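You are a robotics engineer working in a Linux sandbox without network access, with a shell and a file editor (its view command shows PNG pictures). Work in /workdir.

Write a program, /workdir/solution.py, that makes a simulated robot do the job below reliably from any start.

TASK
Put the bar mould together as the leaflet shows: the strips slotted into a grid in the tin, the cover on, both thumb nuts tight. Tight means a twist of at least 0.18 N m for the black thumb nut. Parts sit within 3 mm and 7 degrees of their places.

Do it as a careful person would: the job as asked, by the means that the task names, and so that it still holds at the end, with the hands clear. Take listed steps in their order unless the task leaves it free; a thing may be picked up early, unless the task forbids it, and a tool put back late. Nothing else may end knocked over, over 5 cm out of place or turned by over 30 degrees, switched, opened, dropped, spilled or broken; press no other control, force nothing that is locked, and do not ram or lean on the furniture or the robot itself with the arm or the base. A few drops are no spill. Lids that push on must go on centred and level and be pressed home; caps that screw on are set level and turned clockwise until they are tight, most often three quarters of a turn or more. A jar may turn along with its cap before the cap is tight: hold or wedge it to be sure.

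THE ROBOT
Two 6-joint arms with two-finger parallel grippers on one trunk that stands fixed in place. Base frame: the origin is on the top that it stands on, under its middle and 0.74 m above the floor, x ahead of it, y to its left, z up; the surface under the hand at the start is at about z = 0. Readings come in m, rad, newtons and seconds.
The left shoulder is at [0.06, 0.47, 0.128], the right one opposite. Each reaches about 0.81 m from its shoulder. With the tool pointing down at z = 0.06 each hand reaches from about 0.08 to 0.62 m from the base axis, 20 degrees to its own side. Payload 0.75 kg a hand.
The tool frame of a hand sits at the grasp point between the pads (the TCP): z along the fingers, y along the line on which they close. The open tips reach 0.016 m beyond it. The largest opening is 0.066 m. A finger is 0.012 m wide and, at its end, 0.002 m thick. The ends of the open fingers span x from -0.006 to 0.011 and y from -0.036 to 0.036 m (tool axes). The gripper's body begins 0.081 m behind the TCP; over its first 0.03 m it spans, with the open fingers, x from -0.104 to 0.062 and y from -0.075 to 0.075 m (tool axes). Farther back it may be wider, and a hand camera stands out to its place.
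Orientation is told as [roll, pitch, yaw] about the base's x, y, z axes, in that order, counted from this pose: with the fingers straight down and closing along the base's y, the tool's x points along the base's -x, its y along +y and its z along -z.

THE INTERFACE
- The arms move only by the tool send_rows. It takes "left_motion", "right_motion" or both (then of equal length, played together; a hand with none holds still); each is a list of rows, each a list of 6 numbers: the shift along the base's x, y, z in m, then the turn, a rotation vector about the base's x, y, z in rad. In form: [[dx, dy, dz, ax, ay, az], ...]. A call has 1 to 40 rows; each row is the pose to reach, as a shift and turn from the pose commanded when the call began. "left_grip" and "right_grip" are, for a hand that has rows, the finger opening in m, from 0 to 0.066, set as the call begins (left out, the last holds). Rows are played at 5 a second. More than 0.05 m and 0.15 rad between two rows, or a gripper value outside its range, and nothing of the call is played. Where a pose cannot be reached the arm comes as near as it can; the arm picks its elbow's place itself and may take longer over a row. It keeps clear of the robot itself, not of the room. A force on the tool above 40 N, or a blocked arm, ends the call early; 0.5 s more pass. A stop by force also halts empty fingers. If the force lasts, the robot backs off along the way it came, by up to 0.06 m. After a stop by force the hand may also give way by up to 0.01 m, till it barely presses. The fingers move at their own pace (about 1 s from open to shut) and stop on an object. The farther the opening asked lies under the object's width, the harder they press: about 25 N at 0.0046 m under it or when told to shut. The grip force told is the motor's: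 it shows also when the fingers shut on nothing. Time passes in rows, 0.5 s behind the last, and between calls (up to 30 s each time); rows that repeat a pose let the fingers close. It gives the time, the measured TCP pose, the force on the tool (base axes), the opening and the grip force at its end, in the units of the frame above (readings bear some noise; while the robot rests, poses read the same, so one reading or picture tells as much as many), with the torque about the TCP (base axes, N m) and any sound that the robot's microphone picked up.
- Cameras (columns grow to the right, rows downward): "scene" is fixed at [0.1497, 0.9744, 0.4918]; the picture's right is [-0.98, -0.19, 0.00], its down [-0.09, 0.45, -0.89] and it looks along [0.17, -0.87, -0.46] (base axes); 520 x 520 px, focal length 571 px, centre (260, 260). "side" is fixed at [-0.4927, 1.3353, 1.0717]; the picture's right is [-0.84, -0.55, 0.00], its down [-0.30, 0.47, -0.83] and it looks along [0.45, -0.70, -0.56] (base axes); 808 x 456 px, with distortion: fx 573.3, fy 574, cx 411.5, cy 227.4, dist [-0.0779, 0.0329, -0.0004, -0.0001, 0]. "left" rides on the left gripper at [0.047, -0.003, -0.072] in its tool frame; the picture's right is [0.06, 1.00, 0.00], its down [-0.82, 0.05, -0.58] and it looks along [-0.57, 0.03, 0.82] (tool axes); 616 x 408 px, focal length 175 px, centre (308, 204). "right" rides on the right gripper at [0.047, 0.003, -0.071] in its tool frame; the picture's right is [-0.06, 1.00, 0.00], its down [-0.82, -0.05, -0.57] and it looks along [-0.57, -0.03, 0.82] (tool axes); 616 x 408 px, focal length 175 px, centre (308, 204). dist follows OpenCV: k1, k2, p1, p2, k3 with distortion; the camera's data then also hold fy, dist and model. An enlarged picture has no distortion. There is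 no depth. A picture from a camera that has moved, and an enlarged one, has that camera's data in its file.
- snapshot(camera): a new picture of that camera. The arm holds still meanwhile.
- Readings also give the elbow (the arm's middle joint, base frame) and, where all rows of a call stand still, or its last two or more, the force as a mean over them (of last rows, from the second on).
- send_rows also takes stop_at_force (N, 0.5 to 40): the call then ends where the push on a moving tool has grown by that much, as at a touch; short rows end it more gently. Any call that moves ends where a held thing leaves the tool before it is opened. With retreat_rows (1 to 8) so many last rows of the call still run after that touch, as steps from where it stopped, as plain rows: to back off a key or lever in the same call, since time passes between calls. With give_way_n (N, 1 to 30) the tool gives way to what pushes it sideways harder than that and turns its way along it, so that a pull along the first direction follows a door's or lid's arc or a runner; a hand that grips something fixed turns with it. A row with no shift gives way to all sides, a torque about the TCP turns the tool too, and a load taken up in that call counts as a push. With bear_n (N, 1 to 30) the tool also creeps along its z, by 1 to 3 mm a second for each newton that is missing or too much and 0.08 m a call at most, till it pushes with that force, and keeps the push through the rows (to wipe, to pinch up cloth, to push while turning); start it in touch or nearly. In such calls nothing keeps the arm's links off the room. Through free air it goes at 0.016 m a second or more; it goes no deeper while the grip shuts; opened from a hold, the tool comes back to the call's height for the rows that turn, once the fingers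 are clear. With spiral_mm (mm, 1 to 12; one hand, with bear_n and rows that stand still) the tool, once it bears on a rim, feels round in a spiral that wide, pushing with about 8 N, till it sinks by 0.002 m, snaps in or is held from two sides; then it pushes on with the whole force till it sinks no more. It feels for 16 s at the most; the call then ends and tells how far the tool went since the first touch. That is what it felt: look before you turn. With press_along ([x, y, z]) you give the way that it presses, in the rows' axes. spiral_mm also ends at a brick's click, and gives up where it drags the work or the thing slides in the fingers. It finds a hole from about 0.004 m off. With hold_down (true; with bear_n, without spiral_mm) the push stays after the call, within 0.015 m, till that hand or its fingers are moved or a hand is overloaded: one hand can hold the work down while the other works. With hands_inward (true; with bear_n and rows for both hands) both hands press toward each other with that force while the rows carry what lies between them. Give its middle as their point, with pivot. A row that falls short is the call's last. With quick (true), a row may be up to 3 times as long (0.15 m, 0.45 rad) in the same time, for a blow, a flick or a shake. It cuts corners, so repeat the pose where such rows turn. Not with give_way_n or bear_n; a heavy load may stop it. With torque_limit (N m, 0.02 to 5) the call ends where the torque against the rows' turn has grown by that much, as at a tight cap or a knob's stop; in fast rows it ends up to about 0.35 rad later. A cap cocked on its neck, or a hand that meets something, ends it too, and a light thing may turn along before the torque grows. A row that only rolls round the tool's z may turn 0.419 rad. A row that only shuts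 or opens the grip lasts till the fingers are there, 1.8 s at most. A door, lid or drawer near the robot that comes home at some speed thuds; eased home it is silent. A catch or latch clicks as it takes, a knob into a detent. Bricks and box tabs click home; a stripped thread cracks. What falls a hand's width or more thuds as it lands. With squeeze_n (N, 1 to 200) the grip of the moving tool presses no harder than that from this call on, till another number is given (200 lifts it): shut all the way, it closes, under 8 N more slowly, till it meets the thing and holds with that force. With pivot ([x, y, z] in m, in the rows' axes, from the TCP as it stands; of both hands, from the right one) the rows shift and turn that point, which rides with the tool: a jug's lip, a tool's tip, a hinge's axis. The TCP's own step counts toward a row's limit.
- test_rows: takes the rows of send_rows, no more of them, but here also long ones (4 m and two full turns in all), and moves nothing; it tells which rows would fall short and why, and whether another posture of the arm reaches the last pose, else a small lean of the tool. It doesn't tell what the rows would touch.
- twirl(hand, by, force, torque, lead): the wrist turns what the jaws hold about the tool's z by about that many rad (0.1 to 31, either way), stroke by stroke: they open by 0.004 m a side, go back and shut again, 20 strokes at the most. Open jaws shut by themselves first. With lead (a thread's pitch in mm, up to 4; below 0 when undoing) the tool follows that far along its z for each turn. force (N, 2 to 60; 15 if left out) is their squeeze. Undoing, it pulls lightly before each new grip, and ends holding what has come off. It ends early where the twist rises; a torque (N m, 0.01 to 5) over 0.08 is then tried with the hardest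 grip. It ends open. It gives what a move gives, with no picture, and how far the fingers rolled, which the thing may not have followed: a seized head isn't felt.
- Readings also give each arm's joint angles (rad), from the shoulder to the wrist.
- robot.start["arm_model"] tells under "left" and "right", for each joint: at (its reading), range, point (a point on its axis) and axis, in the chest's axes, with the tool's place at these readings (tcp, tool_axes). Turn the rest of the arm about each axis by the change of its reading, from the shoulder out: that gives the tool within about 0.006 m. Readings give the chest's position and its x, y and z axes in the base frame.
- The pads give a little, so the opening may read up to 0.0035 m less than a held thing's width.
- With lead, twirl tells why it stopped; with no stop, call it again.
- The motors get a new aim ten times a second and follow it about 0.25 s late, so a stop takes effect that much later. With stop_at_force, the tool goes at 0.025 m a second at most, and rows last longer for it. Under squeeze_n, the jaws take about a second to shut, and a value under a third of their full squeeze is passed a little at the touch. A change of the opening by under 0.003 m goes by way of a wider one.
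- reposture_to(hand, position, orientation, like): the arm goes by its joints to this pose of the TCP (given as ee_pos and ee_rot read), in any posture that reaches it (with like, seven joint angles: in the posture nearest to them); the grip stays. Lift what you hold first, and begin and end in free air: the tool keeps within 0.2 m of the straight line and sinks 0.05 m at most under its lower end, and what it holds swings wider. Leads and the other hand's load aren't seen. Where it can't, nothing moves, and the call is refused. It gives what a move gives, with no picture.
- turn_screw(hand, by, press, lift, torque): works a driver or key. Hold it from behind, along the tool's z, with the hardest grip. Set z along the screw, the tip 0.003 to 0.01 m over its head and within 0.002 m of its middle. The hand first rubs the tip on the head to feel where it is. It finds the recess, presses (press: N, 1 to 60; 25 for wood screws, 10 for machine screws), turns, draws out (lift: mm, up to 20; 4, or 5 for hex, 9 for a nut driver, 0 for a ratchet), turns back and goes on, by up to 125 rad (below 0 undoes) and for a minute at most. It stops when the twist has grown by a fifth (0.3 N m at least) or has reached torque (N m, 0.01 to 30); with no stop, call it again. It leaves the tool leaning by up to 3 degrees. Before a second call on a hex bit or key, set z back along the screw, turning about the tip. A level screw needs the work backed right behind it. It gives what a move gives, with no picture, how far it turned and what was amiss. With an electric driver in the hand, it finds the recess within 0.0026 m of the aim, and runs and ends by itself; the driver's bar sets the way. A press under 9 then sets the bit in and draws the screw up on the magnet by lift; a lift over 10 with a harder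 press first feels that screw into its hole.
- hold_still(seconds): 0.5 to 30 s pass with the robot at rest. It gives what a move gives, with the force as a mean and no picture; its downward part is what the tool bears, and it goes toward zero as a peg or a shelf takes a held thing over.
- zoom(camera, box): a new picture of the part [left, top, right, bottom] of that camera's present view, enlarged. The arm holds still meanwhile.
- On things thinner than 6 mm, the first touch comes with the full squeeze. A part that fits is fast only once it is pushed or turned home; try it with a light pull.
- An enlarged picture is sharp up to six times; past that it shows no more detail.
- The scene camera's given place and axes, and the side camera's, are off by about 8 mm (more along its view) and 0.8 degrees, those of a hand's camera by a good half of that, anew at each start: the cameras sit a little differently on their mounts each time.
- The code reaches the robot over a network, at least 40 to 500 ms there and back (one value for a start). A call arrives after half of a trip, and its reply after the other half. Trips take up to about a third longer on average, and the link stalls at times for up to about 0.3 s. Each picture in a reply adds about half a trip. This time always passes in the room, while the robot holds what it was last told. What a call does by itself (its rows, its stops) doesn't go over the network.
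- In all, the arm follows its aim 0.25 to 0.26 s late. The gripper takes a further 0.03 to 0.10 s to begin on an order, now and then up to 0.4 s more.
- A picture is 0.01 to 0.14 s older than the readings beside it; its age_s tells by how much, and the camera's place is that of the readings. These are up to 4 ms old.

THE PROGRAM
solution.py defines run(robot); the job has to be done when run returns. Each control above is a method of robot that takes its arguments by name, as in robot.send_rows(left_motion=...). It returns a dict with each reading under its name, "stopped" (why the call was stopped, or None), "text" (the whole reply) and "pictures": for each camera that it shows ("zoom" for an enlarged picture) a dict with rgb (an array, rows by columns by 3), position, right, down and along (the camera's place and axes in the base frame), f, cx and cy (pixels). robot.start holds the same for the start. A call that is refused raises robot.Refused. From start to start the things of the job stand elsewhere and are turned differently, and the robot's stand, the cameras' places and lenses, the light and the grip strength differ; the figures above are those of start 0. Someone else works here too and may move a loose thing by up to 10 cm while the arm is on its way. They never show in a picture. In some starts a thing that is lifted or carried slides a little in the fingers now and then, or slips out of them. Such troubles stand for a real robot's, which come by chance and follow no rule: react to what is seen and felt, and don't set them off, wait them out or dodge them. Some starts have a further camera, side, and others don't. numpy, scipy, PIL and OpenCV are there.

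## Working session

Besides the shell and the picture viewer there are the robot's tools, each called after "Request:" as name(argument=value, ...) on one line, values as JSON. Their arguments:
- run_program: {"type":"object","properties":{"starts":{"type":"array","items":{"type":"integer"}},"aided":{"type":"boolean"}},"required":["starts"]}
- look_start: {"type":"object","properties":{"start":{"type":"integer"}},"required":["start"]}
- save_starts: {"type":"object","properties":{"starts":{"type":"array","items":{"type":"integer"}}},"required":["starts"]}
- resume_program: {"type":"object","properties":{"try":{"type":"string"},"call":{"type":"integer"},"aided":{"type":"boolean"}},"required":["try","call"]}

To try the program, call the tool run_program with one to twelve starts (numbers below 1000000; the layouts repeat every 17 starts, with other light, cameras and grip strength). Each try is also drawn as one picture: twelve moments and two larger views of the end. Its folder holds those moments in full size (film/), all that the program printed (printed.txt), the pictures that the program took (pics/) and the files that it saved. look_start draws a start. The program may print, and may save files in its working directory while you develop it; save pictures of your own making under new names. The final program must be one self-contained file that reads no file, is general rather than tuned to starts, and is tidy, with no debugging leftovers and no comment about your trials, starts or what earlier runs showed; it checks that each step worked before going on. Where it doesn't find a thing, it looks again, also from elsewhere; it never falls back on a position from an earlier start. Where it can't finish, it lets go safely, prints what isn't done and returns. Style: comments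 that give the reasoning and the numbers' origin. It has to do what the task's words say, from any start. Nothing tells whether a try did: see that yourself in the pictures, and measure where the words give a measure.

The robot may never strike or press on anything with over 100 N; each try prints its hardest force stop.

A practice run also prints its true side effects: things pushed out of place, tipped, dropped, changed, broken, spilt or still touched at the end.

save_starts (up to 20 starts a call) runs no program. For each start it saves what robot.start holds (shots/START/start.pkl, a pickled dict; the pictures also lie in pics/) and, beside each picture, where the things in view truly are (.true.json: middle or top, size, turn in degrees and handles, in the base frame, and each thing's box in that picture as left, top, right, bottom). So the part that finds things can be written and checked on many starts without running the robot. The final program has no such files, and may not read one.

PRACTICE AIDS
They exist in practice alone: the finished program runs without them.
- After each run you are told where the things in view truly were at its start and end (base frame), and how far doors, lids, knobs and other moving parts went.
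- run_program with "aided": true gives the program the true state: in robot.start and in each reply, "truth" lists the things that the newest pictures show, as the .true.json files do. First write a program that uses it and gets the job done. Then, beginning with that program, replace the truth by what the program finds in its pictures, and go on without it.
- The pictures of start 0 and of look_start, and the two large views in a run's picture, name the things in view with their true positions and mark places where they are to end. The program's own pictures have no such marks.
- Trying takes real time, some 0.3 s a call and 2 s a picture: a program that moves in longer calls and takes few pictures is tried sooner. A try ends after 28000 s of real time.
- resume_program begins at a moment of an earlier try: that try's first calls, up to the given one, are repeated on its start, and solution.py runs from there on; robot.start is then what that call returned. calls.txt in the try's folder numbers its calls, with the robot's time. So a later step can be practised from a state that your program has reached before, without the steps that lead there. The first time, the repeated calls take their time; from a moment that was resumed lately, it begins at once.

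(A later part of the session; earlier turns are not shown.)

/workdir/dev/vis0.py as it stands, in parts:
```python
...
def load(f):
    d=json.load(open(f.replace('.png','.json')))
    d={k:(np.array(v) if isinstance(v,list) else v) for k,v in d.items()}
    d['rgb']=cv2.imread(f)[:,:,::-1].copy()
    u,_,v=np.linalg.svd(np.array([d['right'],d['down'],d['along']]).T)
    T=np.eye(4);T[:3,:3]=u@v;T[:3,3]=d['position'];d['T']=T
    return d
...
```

```bash
cd /workdir && cat src/10_base.py src/20_parts.py src/60_table.py src/65_loose.py
```

```text
"""Put the bar mould together: 3 long strips, 5 short strips, the cover, 2 thumb nuts."""
from itertools import islice

import cv2
import numpy as np
from scipy import fft, ndimage
from scipy.spatial.transform import Rotation

MM = 0.001
DEG = np.pi / 180
inv = np.linalg.inv
norm = np.linalg.norm


class Trouble(Exception):
    """A step did not work; the text says which."""


# ---------------------------------------------------------------- poses (4 x 4 matrices)

FINGERS_DOWN = np.diag([-1.0, 1.0, -1.0])


def spin(vector):
    return cv2.Rodrigues(np.asarray(vector, float))[0]


def rotvec(matrix):
    return Rotation.from_matrix(matrix).as_rotvec()


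def nearest_rotation(matrix):
    left, _, right = np.linalg.svd(matrix)
    return left @ right


def frame(position=(0, 0, 0), axes=np.eye(3)):
    pose = np.eye(4)
    pose[:3, :3], pose[:3, 3] = axes, position
    return pose


def upright(position, yaw=0.0):
    return frame(position, spin([0, 0, yaw]))


def hand_pose(position, yaw=0.0, lean=0.0):
    """Fingers down, the camera on the -x side at yaw 0; a lean brings it over the fingers."""
    return frame(position, spin([0, 0, yaw]) @ spin([0, lean, 0]) @ FINGERS_DOWN)


def twist(step):
    return frame(step[:3], spin(step[3:]))


def untwist(pose):
    return np.r_[pose[:3, 3], rotvec(pose[:3, :3])]


def shifted(pose, step):
    """The pose moved along, and turned on the spot about, the base's axes."""
    turn = spin(step[3:]) if len(step) == 6 else np.eye(3)
    return frame(pose[:3, 3] + step[:3], turn @ pose[:3, :3])


def raised(pose, height):
    return shifted(pose, [0, 0, height])


def gap(start, end):
    """The step for which shifted(start, step) is end."""
    return np.r_[end[:3, 3] - start[:3, 3], rotvec(end[:3, :3] @ start[:3, :3].T)]


def carry(pose, points):
    return np.asarray(points, float) @ pose[:3, :3].T + pose[:3, 3]


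def heading(pose):
    return np.arctan2(pose[1, 0], pose[0, 0])


def wrapped(angle):
    return (angle + np.pi) % (2 * np.pi) - np.pi


# ---------------------------------------------------------------- the parts' sizes

PITCH = 32 * MM                 # of the grid, both ways
STRIP_THICK, STRIP_HIGH = 2 * MM, 30 * MM
LONG, SHORT = 191 * MM, 127 * MM
SLOT, CHAMFER = 3.5 * MM, 2 * MM
RACK_PITCH, RACK_TOP = 36 * MM, 34 * MM     # between strips; their top edges over the table
RIM = 41 * MM                   # the tin's rim and ears over the table
TIN_HALF = np.array([99, 67]) * MM
EAR_HALF = np.array([128, 30]) * MM
STUD = 114 * MM                 # from the tin's middle
STUD_HIGH = 16.6 * MM             # over the rim
SEATED = -1 * MM                # a strip's top edge, from the rim
COVER_HALF, PLATE, HOLE = np.array([128, 68]) * MM, 2 * MM, 9 * MM
HANDLE_HALF, HANDLE_TOP = np.array([40, 8]) * MM, 30 * MM
HANDLE_HIGH, HANDLE_BEND = 14 * MM, 3.5 * MM
NUT_WIDE, NUT_HIGH, BORE = 25.8 * MM, 16 * MM, 6.3 * MM
THREAD, LEAD = 6 * MM, 1 * MM   # a nut drops to this height over the cover; its sink for a turn
NEST_HALF, RACK_HALF = np.array([130, 85]) * MM, np.array([110, 160]) * MM
# ---------------------------------------------------------------- the table, seen from above

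CELL = 2 * MM
PLACES = np.mgrid[-0.1:0.7:CELL, -0.7:0.7:CELL].transpose(1, 2, 0)


def read_map(values, points):
    cells = (points[:, :2] - PLACES[0, 0]) / CELL
    return ndimage.map_coordinates(values, cells.T, order=1, mode="nearest")


def footprint(pose, half):
    """Which cells lie under a rectangle."""
    return np.all(np.abs((PLACES - pose[:2, 3]) @ upright((0, 0, 0), heading(pose))[:2, :2]) < half, -1)


def beside(edges, distance):
    return edges[:, :2] + distance * edges[:, 6:8]


class Table:
    """Maps made of the pictures that the empty hands took from high up."""

    def __init__(self):
        self.views = []

    def add(self, arm, picture):
        self.views = self.views[-20:] + [(arm, arm.angles, picture)]

    def maps(self, height):
        """How grey, how black and how taken each place is at that height, from 0 to 1.

        The newest picture counts, up to 45 degrees from straight down. Its greyest twentieth
        gives the colour cast. The table is about 0.4 redder than that and wood 0.6; wood and
        tape are also yellower than the table, by 0.07 or more."""
        maps = np.multiply.outer([0.6, 0, 0.5], np.ones(PLACES.shape[:2])).astype(np.float32)
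        for arm, angles, picture in self.views:
            camera = arm.camera(angles)
            rows, columns = np.nonzero(norm(PLACES - camera[:2, 3], axis=-1) < camera[2, 3] - height)
            points = np.c_[PLACES[rows, columns], np.full(len(rows), height)]
            pixels = picture.project(carry(inv(camera), points))
            shown = picture.inside(pixels)
            column, row = pixels[shown].round().astype(int).T
            smooth = cv2.GaussianBlur(picture.rgb, (0, 0), 1)
            rgb = smooth[row, column]
            grey = np.clip(1 - (redness(rgb) - np.percentile(redness(smooth), 5)) / 0.6, 0, 1)
            if np.any(grey < 0.6):
                yellow = np.log(rgb + 12) @ [-1, 2, -1]
                wood = yellow > np.percentile(yellow[grey < 0.6], 25) + 0.07
                black = grey * np.clip((180 - rgb.mean(1)) / 50, 0, 1)
                maps[:, rows[shown], columns[shown]] = grey, black, (grey > 0.77) | wood
        return maps

    def match(self, shape, welcome):
        """The pose at which a shape is most grey (or black) inside and least grey around."""
        grey, black = (fft.rfft2(cv2.GaussianBlur(values, (0, 0), 1))
                       for values in self.maps(shape.height)[:2])

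        def mean_at(points, yaw):
            kernel = np.zeros(PLACES.shape[:2], np.float32)
            cells = np.round(-points @ spin([0, 0, -yaw])[:2, :2] / CELL).astype(int)
            np.add.at(kernel, tuple(cells.T), 1 / len(points))
            return fft.rfft2(kernel)

        best, pose = shape.least, None
        for yaw in shape.yaws:
            score = welcome * fft.irfft2((black if shape.black else grey) * mean_at(shape.inside, yaw)
                                         - grey * mean_at(shape.outside, yaw))
            if score.max() > best:
                best = score.max()
                pose = upright([*PLACES.reshape(-1, 2)[score.argmax()], shape.origin], yaw)
        return pose

    def heights(self, things):
        """How high things may stand. What is none of these, or was not seen, is taken to rise
        steeply from its outline, which is on the safe side for the leaflet and the pillars."""
        taken = self.maps(0.0)[2] > 0
        known = np.zeros(taken.shape)
        for thing, height in things:
            taken &= ~footprint(thing.pose(), thing.half + 10 * MM)     # with its smear
            known = np.maximum(known, height * footprint(thing.pose(), thing.half))
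        taken = ndimage.binary_closing(ndimage.binary_opening(taken, iterations=2), iterations=3)
        unknown = taken * 0.02 + 4 * CELL * ndimage.distance_transform_edt(taken)
        return ndimage.maximum_filter(np.maximum(known, unknown), 5)


def clash(heights, points):
    """How deep these points lie in things, in centimetres added up; no point counts over 3."""
    return np.clip((read_map(heights, points) - np.maximum(points[:, 2], 0)) / 0.01, 0, 3).sum()


class Shape:
    """What Table.match looks for: points inside and around an outline at some height."""

    def __init__(self, inside, outside, height, origin, turn, least, black=False):
        self.inside, self.outside = np.vstack(inside), np.vstack(outside)
        self.height, self.origin, self.least, self.black = height, origin, least, black
        self.yaws = np.arange(0, turn, 3) * DEG


def plate_shape(edges, height):
    return Shape([beside(edges, -5 * MM), beside(edges, -10 * MM)],
                 [beside(edges, 6 * MM), beside(edges, 12 * MM)], height, height, 180, 0.25)


def rack_slot(number):
    """Where a strip stands in the rack's frame: the three long ones first."""
    return frame([0, (3.5 - number) * RACK_PITCH, 0])


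def rack_shape():
    """Grey bars, with wood between them and beyond their ends."""
    inside, outside = [], []
    for number, length in enumerate([LONG] * 3 + [SHORT] * 5):
        bar = np.arange(-length / 2, length / 2, 4 * MM)[1:, None] * [1, 0]
        ends = [[way * (length / 2 + beyond * MM), 0] for way in SIGNS for beyond in (8, 12, 16)]
        middle = rack_slot(number)[:2, 3]
        inside.append(middle + bar)
        outside += [middle + ends] + [middle + bar + [0, way * RACK_PITCH / 2] for way in SIGNS]
    return Shape(inside, outside, RACK_TOP - 8 * MM, RACK_TOP, 360, 0.1)


def nut_shape():
    def rings(*radii):
        return [circle(0, radius * MM, DARK, 24)[:, :2] for radius in radii]

    return Shape(rings(6, 10), rings(20, 24), 10 * MM, 0, 1, 0.25, black=True)
# ---------------------------------------------------------------- the parts, as the hands use them

HALF_TURNS = (0, np.pi)


def pinch(point, yaw=0.0, lean=0.0):
    """The hand pose that has the fingertips at this point; their middle is 3.5 mm off the axis."""
    return hand_pose(point, yaw, lean) @ frame([-3.5 * MM, 0, -FINGERTIP])


def hand_hull(opening):
    """Points on the fingers and on the underside of the gripper's body (tool frame)."""
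    fingers = [corner + share * (above - corner) for side in SIGNS for share in (0, 0.3, 0.6, 1)
               for corner, above in finger_corners(opening, side)[[[1, 0], [2, 3]], :]]
    body = np.mgrid[-104:62:5j, -75:75:5j, -81:-81:1j].reshape(3, -1).T * MM
    return np.vstack([fingers, body])


class Part(Thing):
    """Something to pick up and seat. Each kind says:

    grips     (dislike, hand pose in its frame)     seats    its poses in the tin's frame
    opening   to come down over it                  release  to let go of it
    widths    what the shut fingers may read        probes   the points that must meet the tin
    steps     heights over the seat: just clear of it, just in, and so on, to pressed home
    aside     from where the tin is seen past it    within   how well the probes are aimed
    unseen    how far it may have slid down in the fingers without the camera telling
    play      how far from its seat it may settle   nudges   where to try, along the camera's view
    """

    aside, within, unseen = (0, 0, 0), 0.8 * MM, 0
    nudges = np.array([0, 0, 2, -2]) * MM
    play = doubt(1.5, 1.5, 2, 1, 1, 0.5)

    def miss(self, place):
        """How far each probe is from where it would be at that place."""
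        return carry(self.pose(), self.probes) - carry(place, self.probes)

    def slides(self):
        """The ways in which it may shift in the fingers: down, and swinging about the pads."""
        hand = inv(self.local())
        pads, axis = carry(hand, [0, 0, FINGERTIP - 6 * MM]), hand[:3, 1]
        return np.vstack([np.diag(doubt(0.2, 0.2, 2, 0.4, 0.4, 0.2)),
                          np.r_[np.cross(pads, axis), axis] * 2 * DEG])


class Strip(Part):
    opening, release, widths = 20 * MM, 12 * MM, (0.5 * MM, 4 * MM)
    steps, unseen = np.array([33, 22, 10, -2]) * MM, 5 * MM
    nudges = (0, 0)     # an end that meets the rim tips the strip, and only a new grip helps

    def __init__(self, belief, number):
        length = LONG if number < 3 else SHORT
        super().__init__(belief, f"strip {number + 1}", strip_edges(length), (length / 2, MM))
        self.probes = [[way * length / 2, 0, -STRIP_HIGH] for way in SIGNS]
        if length == LONG:
            seat = upright([0, (1 - number) * PITCH, SEATED])
            # The lean shows the tin's end; next to the arm's base only an end can be had.
            holds = ((0, 20), (0, 0), (48, 0), (72, 0), (72, -20), (68, -32))
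        else:
            seat = upright([(number - 5) * PITCH, 0, SEATED], np.pi / 2)
            holds = ((16, 0),)      # between two long strips, so that the fingers fit into a cell
        self.seats = [seat @ upright((0, 0, 0), yaw) for yaw in HALF_TURNS]
        self.grips = [(rank, upright((0, 0, 0), yaw) @ pinch([-off * MM, 0, -12 * MM], 0, lean * DEG))
                      for rank, (off, lean) in enumerate(holds) for yaw in HALF_TURNS]


class Cover(Part):
    opening, release, widths = 40 * MM, 40 * MM, (11 * MM, 18 * MM)
    steps = np.array([STUD_HIGH + 3 * MM, 11 * MM, -4 * MM])
    probes = [[way * STUD, 0, -PLATE] for way in SIGNS]
    seats = [upright([0, 0, PLATE], yaw) for yaw in HALF_TURNS]
    grips = [(abs(lean) / 8, pinch([0, 0, HANDLE_TOP - 16 * MM], yaw, lean * DEG))
             for lean in (0, -12, 12, -24) for yaw in HALF_TURNS]
    aside = (-60 * MM, 30 * MM, 0)

    def __init__(self, belief):
        super().__init__(belief, "the cover", cover_edges(), COVER_HALF,
                         plate_shape(box_edges(COVER_HALF, 0, PLATE, METAL), PLATE))


class Nut(Part):
    opening, release, widths = 42 * MM, 42 * MM, (23 * MM, 28.5 * MM)
    steps = np.array([STUD_HIGH - PLATE - THREAD + 3 * MM, -1.5 * MM])
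    probes, within, play = [[0, 0, 0]], 0.6 * MM, doubt(0.3, 0.3, 1, 0.5, 0.5, 0.1)
    # The pads lie on the lobes, 10 mm up, and the tool's axis goes through the nut's middle.
    grips = [(abs(lean) / 5, hand_pose([0, 0, 10 * MM], yaw * DEG, lean * DEG)
              @ frame([0, 0, 6 * MM - FINGERTIP])) for lean in (0, -20, 20) for yaw in range(0, 360, 15)]

    def __init__(self, belief, number):
        super().__init__(belief, f"thumb nut {number + 1}", nut_edges(), [NUT_WIDE / 2] * 2,
                         nut_shape())
        self.seats = [upright([SIGNS[number] * STUD, 0, PLATE + THREAD], yaw * DEG)
                      for yaw in range(0, 360, 30)]
```

```bash
cd /workdir && cat src/30_edges.py src/35_shapes.py src/40_belief.py
```

```text
# ---------------------------------------------------------------- fitting edges in a picture

# How an edge looks, going outward across it.
METAL = 0    # grey metal, then brown table or wood
DARK = 1     # black plastic, then anything lighter
BAR = 2      # the middle of a strip's top face: a light bar between darker sides
CREASE = 3   # any change of shade, as where a strip's top face meets a chamfer
END = 4      # a chamfer's outer end: grey, then the dark slot or wood
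VOTES = np.array([1, 1, 1, 1.5, 4])     # a strip has few ends, and a crease often does not show

ROUGH = 0.5 * MM    # the shapes are no truer than this; a nut's lobes stand out so far
FIT_FLOOR = np.r_[[0.1 * MM] * 3, [0.05 * DEG] * 3]


def line(start, end, outward, kind, spacing=3 * MM, wall=0.0, bend=0.0):
    """Points on a straight edge, as rows of position, tangent, outward direction, kind, the
    height of the wall under the edge and the radius to which it is rounded."""
    start, end = np.asarray(start, float), np.asarray(end, float)
    length = norm(end - start)
    count = max(round(length / spacing), 1)
    return np.array([[*(start + (end - start) * (i + 0.5) / count), *((end - start) / length),
                      *outward, kind, wall, bend] for i in range(count)])


def circle(height, radius, kind, count, wall=0.0):
    angles = np.arange(count) * 2 * np.pi / count
    return np.array([[radius * c, radius * s, height, -s, c, 0, c, s, 0, kind, wall, 0]
                     for c, s in zip(np.cos(angles), np.sin(angles))])


def outline(edges, eye):
    """The edges' points as seen from there: where a wall is in view, its foot is the outline."""
    points, tangent, outward = edges[:, :3].copy(), edges[:, 3:6], edges[:, 6:9]
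    down = np.cross(tangent, outward)
    down *= -np.sign(down[:, 2:])
    points += down * edges[:, 10:11] * (((eye - points) * outward).sum(1) > edges[:, 11])[:, None]
    graze = np.cross(tangent, eye - points)
    graze *= (np.sign((graze * outward).sum(1)) / norm(graze, axis=1))[:, None]
    return np.c_[points + graze * edges[:, 11:], edges[:, 3:]]


def placed(pose, edges):
    axes = pose[:3, :3].T
    return np.c_[carry(pose, edges[:, :3]), edges[:, 3:6] @ axes, edges[:, 6:9] @ axes, edges[:, 9:]]


class Picture:
    """One or more enlargements from one camera pose, joined at the scale of the first."""

    def __init__(self, tiles):
        self.f = tiles[0]["f"]
        spans = []
        for tile in tiles:
            scale = self.f / tile["f"]
            low = -np.array([tile["cx"], tile["cy"]]) * scale
            spans.append((low, low + np.array(tile["rgb"].shape[1::-1]) * scale, scale))
        origin = np.min([low for low, _, _ in spans], axis=0)
        self.size = np.round(np.max([high for _, high, _ in spans], axis=0) - origin).astype(int)
        self.centre = -origin - 0.5     # cx and cy count from the first pixel's corner
        self.rgb = np.zeros((self.size[1], self.size[0], 3), np.float32)
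        for tile, (low, high, scale) in zip(tiles, spans):
            x, y = low - origin + (scale - 1) / 2
            warped = cv2.warpAffine(tile["rgb"], np.array([[scale, 0, x], [0, scale, y]]),
                                    tuple(map(int, self.size)), borderMode=cv2.BORDER_REPLICATE)
            (left, top), (right, bottom) = np.round([low - origin, high - origin]).astype(int)
            self.rgb[top:bottom, left:right] = warped[top:bottom, left:right]
        self.hidden = np.zeros(self.rgb.shape[:2], np.uint8)

    def hide(self, corners):
        corners = np.clip(corners, -3e4, 3e4).round().astype(np.int32)
        cv2.fillPoly(self.hidden, [corners], 1)
        cv2.polylines(self.hidden, [corners], True, 1, round(self.f / 50))

    def project(self, points):
        """Pixels of points in the camera's frame; those behind it land far outside."""
        depth = points[..., 2:]
        return np.where(depth > 5 * MM, points[..., :2] / np.maximum(depth, MM) * self.f, 1e4) \
            + self.centre

    def inside(self, pixels, margin=3):
        framed = np.clip(pixels, margin, self.size - 1 - margin)
        column, row = np.moveaxis(framed.round().astype(int), -1, 0)
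        return np.all(framed == pixels, axis=-1) & (self.hidden[row, column] == 0)

    def colours(self, pixels):
        pixels = pixels.astype(np.float32)
        return cv2.remap(self.rgb, pixels[..., 0], pixels[..., 1], cv2.INTER_LINEAR,
                         borderMode=cv2.BORDER_REPLICATE)


def redness(rgb):
    """Near 0 on metal, 0.25 to 0.7 on the table and on wood; the 12 damps the grain."""
    return np.log((rgb[..., 0] + 12) / (rgb[..., 2] + 12))


class Sighting:
    """A model's edges as a pose puts them into a picture, and the evidence across each."""

    STEP = 0.5   # pixels between samples across an edge

    def __init__(self, picture, edges, pose):
        edges = outline(edges, inv(pose)[:3, 3])
        seen = placed(pose, edges)
        pixels = picture.project(seen[:, :3])
        self.index = np.flatnonzero(picture.inside(pixels))
        self.picture, self.pixels = picture, pixels[self.index]
        edges, seen = edges[self.index], seen[self.index]
        self.kind = edges[:, 9].astype(int)
        points = seen[:, :3]
        along = picture.project(points + 0.1 * MM * seen[:, 3:6]) - self.pixels
        self.along = along / (norm(along, axis=1)[:, None] + 1e-12)
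        across = self.along[:, ::-1] * [-1, 1]
        outward = ((picture.project(points + 0.1 * MM * seen[:, 6:9]) - self.pixels) * across).sum(1)
        self.across = across * np.where(outward < 0, -1, 1)[:, None]
        self.scale = np.abs(outward) / (0.1 * MM)
        self.half_bar = np.maximum(self.scale * STRIP_THICK / 2, 1.2)
        # Pixels across the edge for each metre and radian of a twist of the model.
        push = np.c_[self.across, -(self.across * points[:, :2]).sum(1) / points[:, 2]]
        push = push * picture.f / points[:, 2:] @ pose[:3, :3]
        self.jacobian = np.c_[push, np.cross(edges[:, :3], push)]

    def scan(self, reach):
        """Rate each place within reach pixels from 0 to 1, and find the peaks' exact places."""
        half = int((reach + self.half_bar.max() + 4) / self.STEP)
        self.offsets = np.arange(-half, half + 1) * self.STEP
        grid = self.pixels[:, None] + self.across[:, None] * self.offsets[:, None]
        # Average along the edge, but stay on the strip's narrow top face at a crease.
        width = np.where(self.kind >= CREASE, 0.35, 1.0)[:, None] * self.along
        rgb = np.mean([self.picture.colours(grid + k * width[:, None]) for k in range(-2, 3)], 0)
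        light = rgb.mean(2)
        rows, columns = np.indices(light.shape)

        def slope(values):   # a step of 1, blurred by one pixel, gives 1
            return ndimage.gaussian_filter1d(values, 2, axis=1, order=1, mode="nearest") * 5

        def beside(values, pixels):
            return ndimage.map_coordinates(values, [rows, columns + pixels / self.STEP],
                                           order=1, mode="nearest")

        # Ratios tell edges apart in any light; differences place them without a bias.
        within, half_bar = beside(light, -2.0), self.half_bar[:, None]
        blue = slope(rgb[..., 2])
        ratio = slope(np.log(rgb[..., 2] + 20))
        red, reddening = rgb[..., 0], slope(redness(rgb)) / 0.25
        rating = {METAL: reddening * (within > 55),
                  DARK: np.maximum(slope(np.log(red + 20)) / 0.3, reddening) * (within < 140),
                  BAR: np.minimum(beside(ratio, -half_bar), -beside(ratio, half_bar)) / 0.25,
                  CREASE: np.abs(ratio) / 0.15, END: -ratio / 0.2}
        sharp = {METAL: slope(red) - 1.3 * blue, DARK: slope(red),
                 BAR: beside(blue, -half_bar) - beside(blue, half_bar), CREASE: np.abs(blue),
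                 END: -blue}
        which = [(self.kind == kind)[:, None] for kind in rating]
        rating, sharp = np.select(which, list(rating.values())), np.select(which, list(sharp.values()))
        self.rating = np.tanh(np.maximum(rating, 0)) * self.picture.inside(grid, 2)
        before, after = np.roll(sharp, 1, 1), np.roll(sharp, -1, 1)
        peak = (sharp > before) & (sharp >= after) & (sharp > 0)
        self.peaks = peak * ndimage.maximum_filter1d(self.rating, 5, axis=1)
        self.places = self.offsets + self.STEP / 2 * (before - after) \
            / np.minimum(before - 2 * sharp + after, -1e-6)

    def scores(self, twists, blur):
        """Total rating that each of these twists would reach, forgiving blur pixels."""
        size = 2 * int(blur / self.STEP) + 1
        rating = ndimage.uniform_filter1d(ndimage.maximum_filter1d(self.rating, size, axis=1),
                                          size, axis=1)
        columns = np.round((twists @ self.jacobian.T - self.offsets[0]) / self.STEP).astype(int)
        columns = np.clip(columns, 0, len(self.offsets) - 1)
        return rating[np.arange(len(rating)), columns] @ VOTES[self.kind]

    def nearest(self, window):
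        """For each point the offset of the best peak near it, and whether there is one."""
        merit = self.peaks * np.exp(-0.5 * (self.offsets / window) ** 2)
        best, rows = merit.argmax(1), np.arange(len(merit))
        return self.places[rows, best], merit[rows, best] > 0.3


class Fit:
    """The pose of a model that best explains a picture, given how far off it may be."""

    def __init__(self, picture, edges, pose, spread):
        self.twist = np.zeros(6)
        self.information, self.pull = np.zeros((6, 6)), np.zeros(6)
        self.good, self.shown = np.zeros(len(edges), bool), np.zeros(len(edges), bool)
        prior = inv(spread)
        if self.search(picture, edges, pose, spread, prior):
            self.refine(picture, edges, pose, prior)
        self.pose = pose @ twist(self.twist)

    def search(self, picture, edges, pose, spread, prior):
        """Try a shrinking cloud of poses, so that the nearest wrong edge does not catch the fit."""
        random = np.random.default_rng(0)
        cloud = spread * 1.5 ** 2
        for _ in range(12):
            sighting = Sighting(picture, edges, pose @ twist(self.twist))
            if not len(sighting.index):
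                return False
            jacobian = sighting.jacobian
            wander = np.sqrt(((jacobian @ cloud) * jacobian).sum(1))
            if np.percentile(wander, 95) < 0.7:
                break
            sighting.scan(min(3 * wander.max(), 90))
            steps = random.standard_normal((1500, 6)) @ np.linalg.cholesky(cloud).T
            tried = self.twist + steps
            merit = sighting.scores(steps, max(0.2 * np.median(wander), 0.5)) \
                - 0.25 * ((tried @ prior) * tried).sum(1)
            best = tried[np.argsort(-merit)[:40]]
            self.twist = best.mean(0)
            cloud = np.cov(best.T) + 0.05 * cloud
        return True

    def refine(self, picture, edges, pose, prior):
        for window in (2.5, 2.0, 1.5, 1.5):
            sighting = Sighting(picture, edges, pose @ twist(self.twist))
            if not len(sighting.index):
                return
            sighting.scan(3 * window)
            offsets, found = sighting.nearest(window)
            jacobian, step = sighting.jacobian, np.zeros(6)
            # Neighbours on an edge share their errors, so each counts as good to 0.8 pixels only.
            trust = found * VOTES[sighting.kind] / 0.8 ** 2
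            for _ in range(4):
                misfit = offsets - jacobian @ step
                weighted = jacobian.T * trust / (1 + (misfit / (0.4 * window)) ** 2)
                information = weighted @ jacobian
                step = np.linalg.solve(information + prior, weighted @ offsets - prior @ self.twist)
            self.twist = self.twist + step
        self.information, self.pull = information, prior @ self.twist
        self.shown[sighting.index] = True
        self.good[sighting.index] = found & (np.abs(misfit) < np.maximum(sighting.scale * ROUGH, 1))


# ---------------------------------------------------------------- the shapes, as edges

SIGNS = (1, -1)


def finger_corners(opening, side):
    """A fingertip's outline as the hand's camera sees it (tool frame, fitted to pictures):
    a point up the outer edge, the tip's two corners, a point up the inner edge."""
    corners = np.array([[15.4, 14.2, -17.4], [8.75, -0.8, 16.6], [-2, 0, 16.6], [-16.3, 4, -23.4]])
    return (corners * MM + [0, opening / 2, 0]) * [1, side, 1]


def finger_edges(opening):
    edges = []
    for side in SIGNS:
        outer, front, back, inner = finger_corners(opening, side)
        tip = back + [10.75 * MM, 0, 0]
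        edges += [line(front, outer, (1, 0, 0.5), DARK, 1.5 * MM)[3:],
                  line(back, tip, (0, -side, 1), DARK, 1.2 * MM)[2:-1],
                  line(back, inner, (-1, -side, 0), DARK, 2 * MM)[2:]]
    return np.vstack(edges)


def tin_edges():
    """Origin in the middle of the rim, x from stud to stud. The round corners are left out."""
    (long, wide), (ear, tab) = TIN_HALF, EAR_HALF
    edges = []
    for a in SIGNS:
        edges += [line((7 * MM - long, a * wide, 0), (long - 7 * MM, a * wide, 0), (0, a, 0), METAL),
                  line((a * ear, 2 * MM - tab, 0), (a * ear, tab - 2 * MM, 0), (a, 0, 0), METAL)]
        for b in SIGNS:
            edges += [line((a * long, b * (tab + 4 * MM), 0), (a * long, b * (wide - 7 * MM), 0),
                           (a, 0, 0), METAL),
                      line((a * (long + 3 * MM), b * tab, 0), (a * (ear - 2 * MM), b * tab, 0),
                           (0, b, 0), METAL)]
    return np.vstack(edges)


def strip_edges(length):
    """Origin in the middle of the top face, x along it. Only a long strip's top has slots."""
    slots = np.arange(-2, 3) * PITCH if length == LONG else np.zeros(0)
    starts = np.r_[-length / 2, slots + SLOT / 2] + CHAMFER
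    ends = np.r_[slots - SLOT / 2, length / 2] - CHAMFER
    edges = []
    for start, end in zip(starts, ends):
        edges.append(line((start + MM, 0, 0), (end - MM, 0, 0), (0, 1, 0), BAR))
        # Both ends of each chamfer, since either may be the only one that the light brings out.
        edges += [line((x, -MM, 0), (x, MM, 0), np.array([way, 0, 1]) / 2 ** 0.5, kind, wall=wall)
                  for x, way in ((start, -1), (end, 1))
                  for kind, wall in ((CREASE, 0), (END, CHAMFER * 2 ** 0.5))]
    return np.vstack(edges)


def box_edges(half, top, high, kind, bend=0.0):
    long, wide = half - bend
    edges = []
    for a in SIGNS:
        for start, end, outward in (((-long + MM, a * wide), (long - MM, a * wide), (0, a, 0)),
                                    ((a * long, MM - wide), (a * long, wide - MM), (a, 0, 0))):
            spacing = min(3 * MM, norm(np.subtract(start, end)) / 8)
            edges.append(line((*start, top - bend), (*end, top - bend), outward, kind, spacing,
                              high - 2 * bend, bend))
    return np.vstack(edges)


def cover_edges():
    """Origin in the middle of the plate's top face, x from hole to hole."""
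    return np.vstack([box_edges(COVER_HALF, 0, PLATE, METAL),
                      box_edges(HANDLE_HALF, HANDLE_TOP, HANDLE_HIGH, DARK, HANDLE_BEND)])


def nut_edges():
    """Origin in the middle of the underside. The ten lobes, 0.5 mm proud, average out."""
    return np.vstack([circle(NUT_HIGH - MM, NUT_WIDE / 2, DARK, 40, wall=10 * MM),
                      circle(NUT_HIGH, BORE / 2, DARK, 12)])
# ---------------------------------------------------------------- what is believed

def doubt(x, y, z, roll, pitch, yaw):
    """Standard deviations given in mm and degrees."""
    return np.r_[np.array([x, y, z]) * MM, np.array([roll, pitch, yaw]) * DEG]


class Belief:
    """One Kalman filter over the arms' errors and the things' poses.

    The readings are centimetres and degrees off, but off by a few constants (joint zeros, sag,
    the camera's mount). Every picture of a known shape tells about these and the shape at once.
    """

    def __init__(self):
        self.mean, self.spread, self.slots = np.zeros(0), np.zeros((0, 0)), {}

    def __getitem__(self, key):
        return self.mean[self.slots[key]]

    def renew(self, key, deviations):
        """Begin, or begin again, with these unknowns at 0 and tied to nothing else."""
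        if key not in self.slots:
            self.slots[key] = len(self.mean) + np.arange(len(deviations))
            self.mean = np.pad(self.mean, (0, len(deviations)))
            self.spread = np.pad(self.spread, (0, len(deviations)))
        self.fade(key, 0.0, deviations)

    def fade(self, key, keep, deviations):
        """Keep only a share of what is known of these unknowns, and add so much doubt: to each
        by itself or, given as rows, in ways in which they change together."""
        slots = self.slots[key]
        self.mean[slots] *= keep
        self.spread[slots] *= keep
        self.spread[:, slots] *= keep
        ways = deviations if np.ndim(deviations) == 2 else np.diag(deviations)
        self.spread[np.ix_(slots, slots)] += ways.T @ ways

    def slope(self, pose_of, keys):
        """A pose that depends on these unknowns, and its twist for a change of each."""
        pose = pose_of()
        slope = np.zeros((6, len(self.mean)))
        for slot in np.concatenate([self.slots[key] for key in set(keys)]):
            self.mean[slot] += 1e-5
            change = inv(pose) @ pose_of()
            self.mean[slot] -= 1e-5
            slope[:, slot] = np.r_[change[:3, 3], change[2, 1], change[0, 2], change[1, 0]] / 1e-5
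        return pose, slope

    def expect(self, pose_of, keys):
        pose, slope = self.slope(pose_of, keys)
        return pose, slope @ self.spread @ slope.T

    def absorb(self, pose_of, keys, fit):
        """Take in a fit of that pose; three rounds, as the first errors are not small."""
        before = self.mean.copy()
        # No picture is trusted beyond FIT_FLOOR, however many points it has.
        soften = inv(fit.information @ np.diag(FIT_FLOOR ** 2) + np.eye(6))
        information, pull = soften @ fit.information, soften @ fit.pull
        for _ in range(3):
            pose, slope = self.slope(pose_of, keys)
            off = untwist(inv(pose) @ fit.pose) + slope @ (self.mean - before)
            shared = self.spread @ slope.T
            gain = shared @ inv(information @ slope @ shared + np.eye(6))
            self.mean = before + gain @ (pull + information @ off)
        self.spread = self.spread - gain @ information @ shared.T
        self.spread = (self.spread + self.spread.T) / 2


class Thing:
    """A rigid shape, standing free or riding on a carrier (another thing or a hand)."""

    def __init__(self, belief, name, edges, half, shape=None):
        self.belief, self.name, self.edges = belief, name, edges
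        self.half, self.shape = np.array(half), shape       # its footprint; what a search matches
        self.carrier, self.base = None, None

    def put(self, pose, doubt, carrier=None):
        """Say anew where it is (base frame), and how sure that is along its own axes."""
        self.carrier = carrier
        self.base = inv(carrier.pose()) @ pose if carrier else pose
        self.belief.renew(self, doubt)

    def local(self):
        return self.base @ twist(self.belief[self])

    def pose(self):
        return self.carrier.pose() @ self.local() if self.carrier else self.local()

    def keys(self):
        return [self] + (self.carrier.keys() if self.carrier else [])
```

```bash
cd /workdir && cat dev/wrap.py dev/resume.py tmp/lib.py tmp/ed.py t sumry.py
```

```text
import pickle,time,traceback,os
np.set_printoptions(precision=2,suppress=True,linewidth=200)
LOG=[];OUT=open('trace.txt','w');OVER=[]
def say(*a): print('#%d'%(len(LOG)-1),*a,file=OUT,flush=True)
class Rec:
    def __init__(s,robot): s.r=robot; s.start=robot.start; s.Refused=robot.Refused; s.truth=[]; s.clock=0; s.keep('start',{},robot.start)
    def keep(s,name,kw,r):
        d={k:v for k,v in r.items() if k!='pictures'}
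        d['pictures']={c:{k:v for k,v in p.items() if k!='rgb'} for c,p in r.get('pictures',{}).items()}
        LOG.append((name,kw,d))
        s.clock=r.get('clock',s.clock)
        if r.get('truth'): s.truth=r['truth']
        if r.get('stopped'): say('STOPPED',name,r['stopped'])
        odd=[l for l in r.get('text','').split('\n') if not l.startswith(('clock','left_','right_','chest','left joints','right joints','taken','1.5','stopped')) and 'times; it has' not in l and l.strip() and 'every row' not in l]
        if odd and name!='start': say('TEXT',name,' | '.join(odd)[:600])
    def __getattr__(s,name):
        def f(**kw):
            r=getattr(s.r,name)(**kw); s.keep(name,kw,r); return r
        return f
def _draw(picture,E,T,good):
    if not hasattr(picture,'marks'): picture.marks=[];picture.call=len(LOG)-1;OVER.append(picture)
    picture.marks.append((picture.project(carry(T,outline(E,inv(T)[:3,3])[:,:3])),good))
def _flush(keep=0):
    while len(OVER)>keep:
        p=OVER.pop(0);im=np.clip(p.rgb,0,255).astype(np.uint8)
        for px,good in p.marks:
            for u,g in zip(px,good):
                if abs(u).max()<4000: cv2.circle(im,tuple(int(x) for x in u*16),12,(0,255,0) if g else (255,0,0),-1,cv2.LINE_AA,4)
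        cv2.imwrite('ov%04d.jpg'%p.call,im[:,:,::-1],[1,92])
_Fit=Fit.__init__;LAST=[None]
def _Fit2(s,*a): _Fit(s,*a);LAST[0]=s
Fit.__init__=_Fit2
def true_of(robot,thing):
    key={'st':'slotted','th':'thumb'}.get(thing.name[:2]) if not thing.name.startswith('the ') else {'the cover':'cover','the tin':'tin'}.get(thing.name)
    if not key or not robot.truth: return ''
    c=carry(thing.pose(),[0,0,{'slotted':-.015,'thumb':.008,'cover':.014,'tin':-.009}[key]])
    T=[t for t in robot.truth if key in t['name'] and (key!='tin' or 'cover' not in t['name'])]
    if not T: return ''
    t=min(T,key=lambda t:norm(t['centre']-c))
    return 'TRUE-B %s yaw %.1f tilt %s/%.1f'%(((t['centre']-c)*1000).round(1),(t['yaw']-heading(thing.pose())/DEG+90)%180-90,t['tilt'],np.arccos(min(thing.pose()[2,2],1))/DEG)
_see=Arm.see
def _see2(s,picture,thing,*a,**k):
    ok=_see(s,picture,thing,*a,**k);f=LAST[0];E=thing.edges
    cr=E[:,9]>=CREASE
    say('see',s.side[0],thing.name,'OK' if ok else 'NO','%d/%d'%(f.good.sum(),f.shown.sum()),'cr %d/%d'%(f.good[cr].sum(),f.shown[cr].sum()) if cr.any() else '','HELD' if thing.carrier is s else '','tw',(f.twist*1000).round(1),'st',(s.belief[thing]*1000).round(1),true_of(s.robot,thing))
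    _draw(picture,E,f.pose,f.good);_flush(1);return ok
Arm.see=_see2
def _trace(cls,name,show=lambda r:r):
    f=getattr(cls,name)
    def g(s,*a,**k):
        if cls is Job: say('>>>',name,*[x.name for x in a if isinstance(x,Thing)],'clock',s.arms[0].robot.clock)
        r=f(s,*a,**k)
        if show: say(name,'->',show(r))
        return r
    setattr(cls,name,g)
_p=lambda P:None if P is None else ((P[:3,3]*1000).round(1),round(heading(P)/DEG))
_trace(Arm,'can');_trace(Table,'match',_p);_trace(Job,'plan',lambda r:r and (_p(r[0]),np.arccos(-r[0][2,2]).round(2),_p(r[1])));_trace(Job,'bare_places',lambda r:[(round(x[0],1),_p(x[1])) for x in r[:4]])
for _n in ('find','pick','lower','let_go','relay','tighten'): _trace(Job,_n,None)
_roll=Arm.roll
def _roll2(s,*a,**k):
    p=s.pose();r=_roll(s,*a,**k);say('roll',a,k,r,'q6 %.2f'%s.angles[5],'w',s.opening,'T',s.reply[s.side+'_torque'],'moved',gap(p,s.pose())[:3]*1000,[t['yaw'] for t in s.robot.truth if 'thumb' in t['name']]);return r
Arm.roll=_roll2
_seat=Job.insist
def _seat2(s,step,*a):
    if a and a[0]: checkpoint(s,('' if step==s.seat else 'tighten_')+a[0].name.replace(' ','_'))
    return _seat(s,step,*a)
Job.insist=_seat2
_hold=Job.check_hold
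def _hold2(s,arm,part):
    _hold(s,arm,part)
    if part.unseen: say('held',part.name,true_of(arm.robot,part))
Job.check_hold=_hold2
_T=Trouble.__init__
def _T2(s,*a):
    _T(s,*a)
    if 'does not reach' not in a[0]: say('TROUBLE',*a)
Trouble.__init__=_T2
_go=Arm.go
def _go2(s,goal,*a,**k):
    r=_go(s,goal,*a,**k);say('go',s.side[0],goal[:3,3]*1000,'off',gap(goal,s.pose())*1000,'F',s.reply[s.side+'_force'],'w',s.opening);return r
Arm.go=_go2
_grip=Arm.grip
def _grip2(s,o,*a,**k):
    r=_grip(s,o,*a,**k);say('grip',s.side[0],o,'w',s.opening,s.reply[s.side+'_finger_force']);return r
Arm.grip=_grip2
def tr(robot,name):
    for t in robot.truth:
        if name in t['name']: say('   truth',t['name'],t['centre'],t['yaw'],t['tilt'],t['foot_top_z'])
_run=globals().get('run')
def run(robot):
    robot=Rec(robot);t0=time.time()
    try: (globals().get('experiment') or _run)(robot)
    except Exception:
        say(traceback.format_exc());print(traceback.format_exc()[-700:])
    finally:
        _flush();pickle.dump(LOG,open('log.pkl','wb'));print('calls',len(LOG),'real %.0f'%(time.time()-t0))
class _P(pickle.Pickler):
    def persistent_id(s,o):
        if isinstance(o,Rec): return 'robot'
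        if isinstance(o,type) and globals().get(o.__name__) is o and o.__name__ in('Job','Arm','Belief','Thing','Chain','Strip','Cover','Nut','Part','Table','Shape','Picture'): return o.__name__
def checkpoint(job,name):
    import copy,gzip
    views=job.table.views;small=[]
    for a,q,p in views:
        p=copy.copy(p);p.rgb=cv2.imencode('.jpg',p.rgb.astype(np.uint8),[1,95])[1];p.hidden=cv2.imencode('.png',p.hidden)[1];p.__dict__.pop('marks',0);small.append((a,q,p))
    job.table.views=small
    with open('ck_%s.pkl'%name,'wb') as f: _P(f).dump((job,len(LOG)-1))
    job.table.views=views;say('CHECKPOINT',name)
def restore(robot,path):
    class U(pickle.Unpickler):
        def persistent_load(s,i): return robot if i=='robot' else globals()[i]
    job=U(open(path,'rb')).load()[0]
    for a,q,p in job.table.views: p.rgb=cv2.imdecode(p.rgb,1).astype(np.float32);p.hidden=cv2.imdecode(p.hidden,0)
    return job

def experiment(robot):
    import glob
    src=open('/workdir/tmp/resume.txt').read().split() if False else RESUME
    job=restore(robot,'/workdir/runs/%s/ck_%s.pkl'%tuple(src))
    for a in job.arms: a.take(robot.start)
    steps=[(job.seat,p) for p in (*job.strips,job.cover,*job.nuts)]+[(job.tighten,n) for n in job.nuts]
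    names=[('' if s==job.seat else 'tighten_')+p.name.replace(' ','_') for s,p in steps]
    try:
        for s,p in steps[names.index(src[1]):]:
            print(p.name,job.insist(s,p))
    except Trouble as t: print('Stopped',t)
    job.use(None)
exec(open('/workdir/dev/lib.py').read().replace("os.path.dirname(os.path.dirname(os.path.abspath(__file__)))","'/workdir'"))
def sub(f,a,b,n=1):
    f='/workdir/'+(f if '/' in f else 'src/'+[x for x in __import__('os').listdir('/workdir/src') if x.startswith(f)][0])
    s=open(f).read();assert s.count(a)>=1,(f,a);assert n==0 or s.count(a)==1,('many',f,a);open(f,'w').write(s.replace(a,b))
def between(f,a,b,new):
    f='/workdir/'+(f if '/' in f else 'src/'+[x for x in __import__('os').listdir('/workdir/src') if x.startswith(f)][0])
    s=open(f).read();i=s.index(a);j=s.index(b,i) if b else len(s);open(f,'w').write(s[:i]+new+s[j:])
#!/bin/bash
# t RUN START from to [grep]: compact trace
awk -v a="$3" -v b="$4" '$0~a{p=1} p&&b!=""&&$0~b{exit} p' /workdir/runs/$1_start$2/trace.txt | grep -E "${5:-.}" | sed -E 's/array//g; s/np.float64//g; s/ +/ /g; s/\[ /[/g; s/ \]/]/g; s/thumb //; s/the commanded pose is now the measured one//' | cut -c1-${W:-170}
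import sys,glob,re,pickle,numpy as np
for d in sorted(glob.glob('runs/%s_start*'%sys.argv[1]),key=lambda d:int(d.split('start')[1])):
    n=int(d.split('start')[1]);P=open(d+'/printed.txt').read().split('\n')
    tr=[l.replace('Trouble: ','').replace('thumb ','') for l in P if l.startswith(('Trouble','Not done','Traceback'))]
    done=sum(l.endswith((' is tight',' is in its place')) for l in P)
    print(n,'L%d'%(n%17),'done',done,[l for l in P if l.startswith('calls')],'; '.join(tr)[:400])
```

```bash
cd /workdir && cat dev/lib.py; head -30 runs/025_start213/trace.txt | cut -c1-330; python3 - <<'P'
import pickle,numpy as np
L=pickle.load(open('runs/025_start213/log.pkl','rb'))
for n,kw,d in L[:5]:
    print(n,{k:np.round(v,2).tolist() if k!='hand' else v for k,v in kw.items() if 'motion' not in k},d.get('right_joint angles'),d.get('right_ee_pos'),d.get('right_ee_rot'),d.get('right_elbow'))
print(L[0][2]['arm_model']['right'])
P
```

```text
"""dev: load src/*.py into one namespace"""
import glob,sys,os,pickle,json
_root=os.path.dirname(os.path.dirname(os.path.abspath(__file__)))
for _f in sorted(glob.glob(_root+'/src/*.py')):
    exec(compile(open(_f).read(),_f,'exec'),globals())
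np.set_printoptions(precision=4,suppress=True,linewidth=170)
def loadpic(f):
    d=json.load(open(f.replace('.png','.json')))
    d={k:(np.array(v) if isinstance(v,list) else v) for k,v in d.items()}
    d['rgb']=cv2.imread(f)[:,:,::-1].copy();d['file']=f
    return d
def loadrun(d):
    """log entries with rgb put back"""
    L=pickle.load(open(d+'/log.pkl','rb'))
    files=sorted(f for f in glob.glob(d+'/pics/*.png') if not f.split('/')[-1].startswith('000_'))
    for c,p in L[0][2]['pictures'].items(): p['rgb']=cv2.imread(d+'/pics/000_%s.png'%c)[:,:,::-1].copy()
    k=0
    for n,kw,r in L[1:]:
        for c,p in r.get('pictures',{}).items():
            p['rgb']=cv2.imread(files[k])[:,:,::-1].copy();p['file']=files[k];k+=1
    return L
def overlay(picture,items,sc=1,gamma=1.0):
    """items: (edges, pose in camera, good or None)"""
    im=(np.clip(picture.rgb/255,0,1)**gamma*255).astype(np.uint8)
    if sc!=1: im=cv2.resize(im,None,fx=sc,fy=sc,interpolation=cv2.INTER_CUBIC if sc>1 else cv2.INTER_AREA)
    for E,T,good in items:
        px=picture.project(carry(T,outline(E,inv(T)[:3,3])[:,:3]))
        for i,u in enumerate(px):
            if abs(u).max()<4000:
                c=(255,255,0) if good is None else (0,255,0) if good[i] else (255,0,0)
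                cv2.circle(im,tuple(int(x) for x in((u+.5)*sc-.5)*16),16,c,-1,cv2.LINE_AA,4)
    return im
def tile(ims,out,cols=2):
    ims=list(ims);h=max(i.shape[0] for i in ims);w=max(i.shape[1] for i in ims)
    ims=[np.pad(i,((0,h-i.shape[0]),(0,w-i.shape[1]),(0,0))) for i in ims]
    while len(ims)%cols: ims.append(ims[0]*0)
    cv2.imwrite(out,np.vstack([np.hstack(ims[i:i+cols]) for i in range(0,len(ims),cols)])[:,:,::-1])
class Replay:
    """serves logged pictures"""
    def __init__(s,L): s.start=L[0][2];s.L=L;s.queue=[]
    def zoom(s,**kw): return s.queue.pop(0)
    snapshot=zoom
def truth_pose(t):
    return upright(t['centre'],t['yaw']*DEG)
def restore(path,robot=None):
    class U(pickle.Unpickler):
        def persistent_load(s,i): return robot if i=='robot' else globals()[i]
    return U(open(path,'rb')).load()[0]
def aspicture(v):
    p=Picture.__new__(Picture);p.rgb=v['rgb'].astype(np.float32);p.hidden=v['hidden'].copy();p.f=v['f'];p.centre=v['centre'];p.size=np.array(p.rgb.shape[1::-1]);return p
def restore(path,robot=None):
    class U(pickle.Unpickler):
        def persistent_load(s,i): return robot if i=='robot' else globals()[i]
    job,call=U(open(path,'rb')).load()
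    for a,q,p in job.table.views: p.rgb=cv2.imdecode(p.rgb,1).astype(np.float32);p.hidden=cv2.imdecode(p.hidden,0)
    job.call=call;return job
#2 >>> find the tin clock 4.5
#2 match -> None
#4 >>> find the tin clock 7.2
#4 match -> None
#6 >>> find the tin clock 9.9
#6 match -> None
#8 >>> find the tin clock 12.6
#8 match -> None
#10 >>> find the tin clock 15.4
#10 match -> None
#12 >>> find the tin clock 18.0
#12 match -> None
start {} [1.122, 0.892, 0.0, 0.162, 0.0, 2.103, 1.119] [0.289, 0.0063, 0.2182] [-0.016, 0.007, 0.003] [0.1756, -0.224, 0.2723]
reposture_to {'hand': 'left', 'position': [0.3, 0.42, 0.25], 'orientation': [0, 0, 0], 'like': [0.19, -0.38, 0.0, 1.88, 0.0, 1.64, 0.19]} [1.122, 0.902, 0.0, 0.14, 0.0, 2.114, 1.119] [0.289, 0.0065, 0.2191] [-0.012, 0.005, 0.004] [0.1793, -0.2253, 0.2695]
reposture_to {'hand': 'right', 'position': [0.3, -0.42, 0.25], 'orientation': [0, 0, 0], 'like': [0.19, -0.38, 0.0, 1.88, 0.0, 1.64, 0.19]} [0.871, 0.878, 0.0, 0.03, 0.0, 2.213, 0.874] [0.3883, -0.0803, 0.2586] [0.016, -0.014, -0.004] [0.2339, -0.2603, 0.2752]
reposture_to {'hand': 'left', 'position': [0.3, 0.42, 0.25], 'orientation': [0, 0, 0], 'like': [0.19, -0.38, 0.0, 1.88, 0.0, 1.64, 0.19]} [0.871, 0.876, 0.0, 0.03, 0.0, 2.213, 0.874] [0.388, -0.0805, 0.2594] [0.018, -0.016, -0.004] [0.2339, -0.2603, 0.2752]
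reposture_to {'hand': 'right', 'position': [0.3, -0.42, 0.25], 'orientation': [0, 0, 0], 'like': [0.19, -0.38, 0.0, 1.88, 0.0, 1.64, 0.19]} [0.871, 0.876, 0.0, 0.03, 0.0, 2.213, 0.874] [0.3879, -0.0805, 0.2598] [0.018, -0.016, -0.004] [0.2331, -0.2628, 0.2752]
{'at': [1.12242, 0.89239, 0.0, 0.16319, 0.0007, 2.10312, 1.11893], 'range': [[-3.05433, 3.05433], [-1.81514, 1.22173], [0.0, 0.0], [0.03491, 3.10669], [-3.05433, 3.05433], [-1.8326, 2.19911], [-3.05433, 3.05433]], 'point': [[0.06, -0.47, -0.048], [0.06, -0.47, 0.0], [0.06, -0.47, 0.0], [0.1774, -0.2258, 0.1419], [0.2529, -0.069, 0.2405], [0.2906, 0.0094, 0.2898], [0.2898, 0.0078, 0.185]], 'axis': [[0.0, 0.0, 1.0], [-0.9012, 0.4335, 0.0], [0.0, 0.0, 0.0], [-0.9012, 0.4335, 0.0], [0.3772, 0.7842, 0.4928], [-0.9013, 0.4331, 0.0007], [-0.008, -0.0151, -0.9999]], 'slides': [False, False, False, False, False, False, False], 'tcp': [0.2891, 0.0064, 0.0901], 'tool_axes': [[-1.0, -0.0031, 0.0073], [-0.0032, 0.9999, -0.0151], [-0.0072, -0.0151, -0.9999]]}
```

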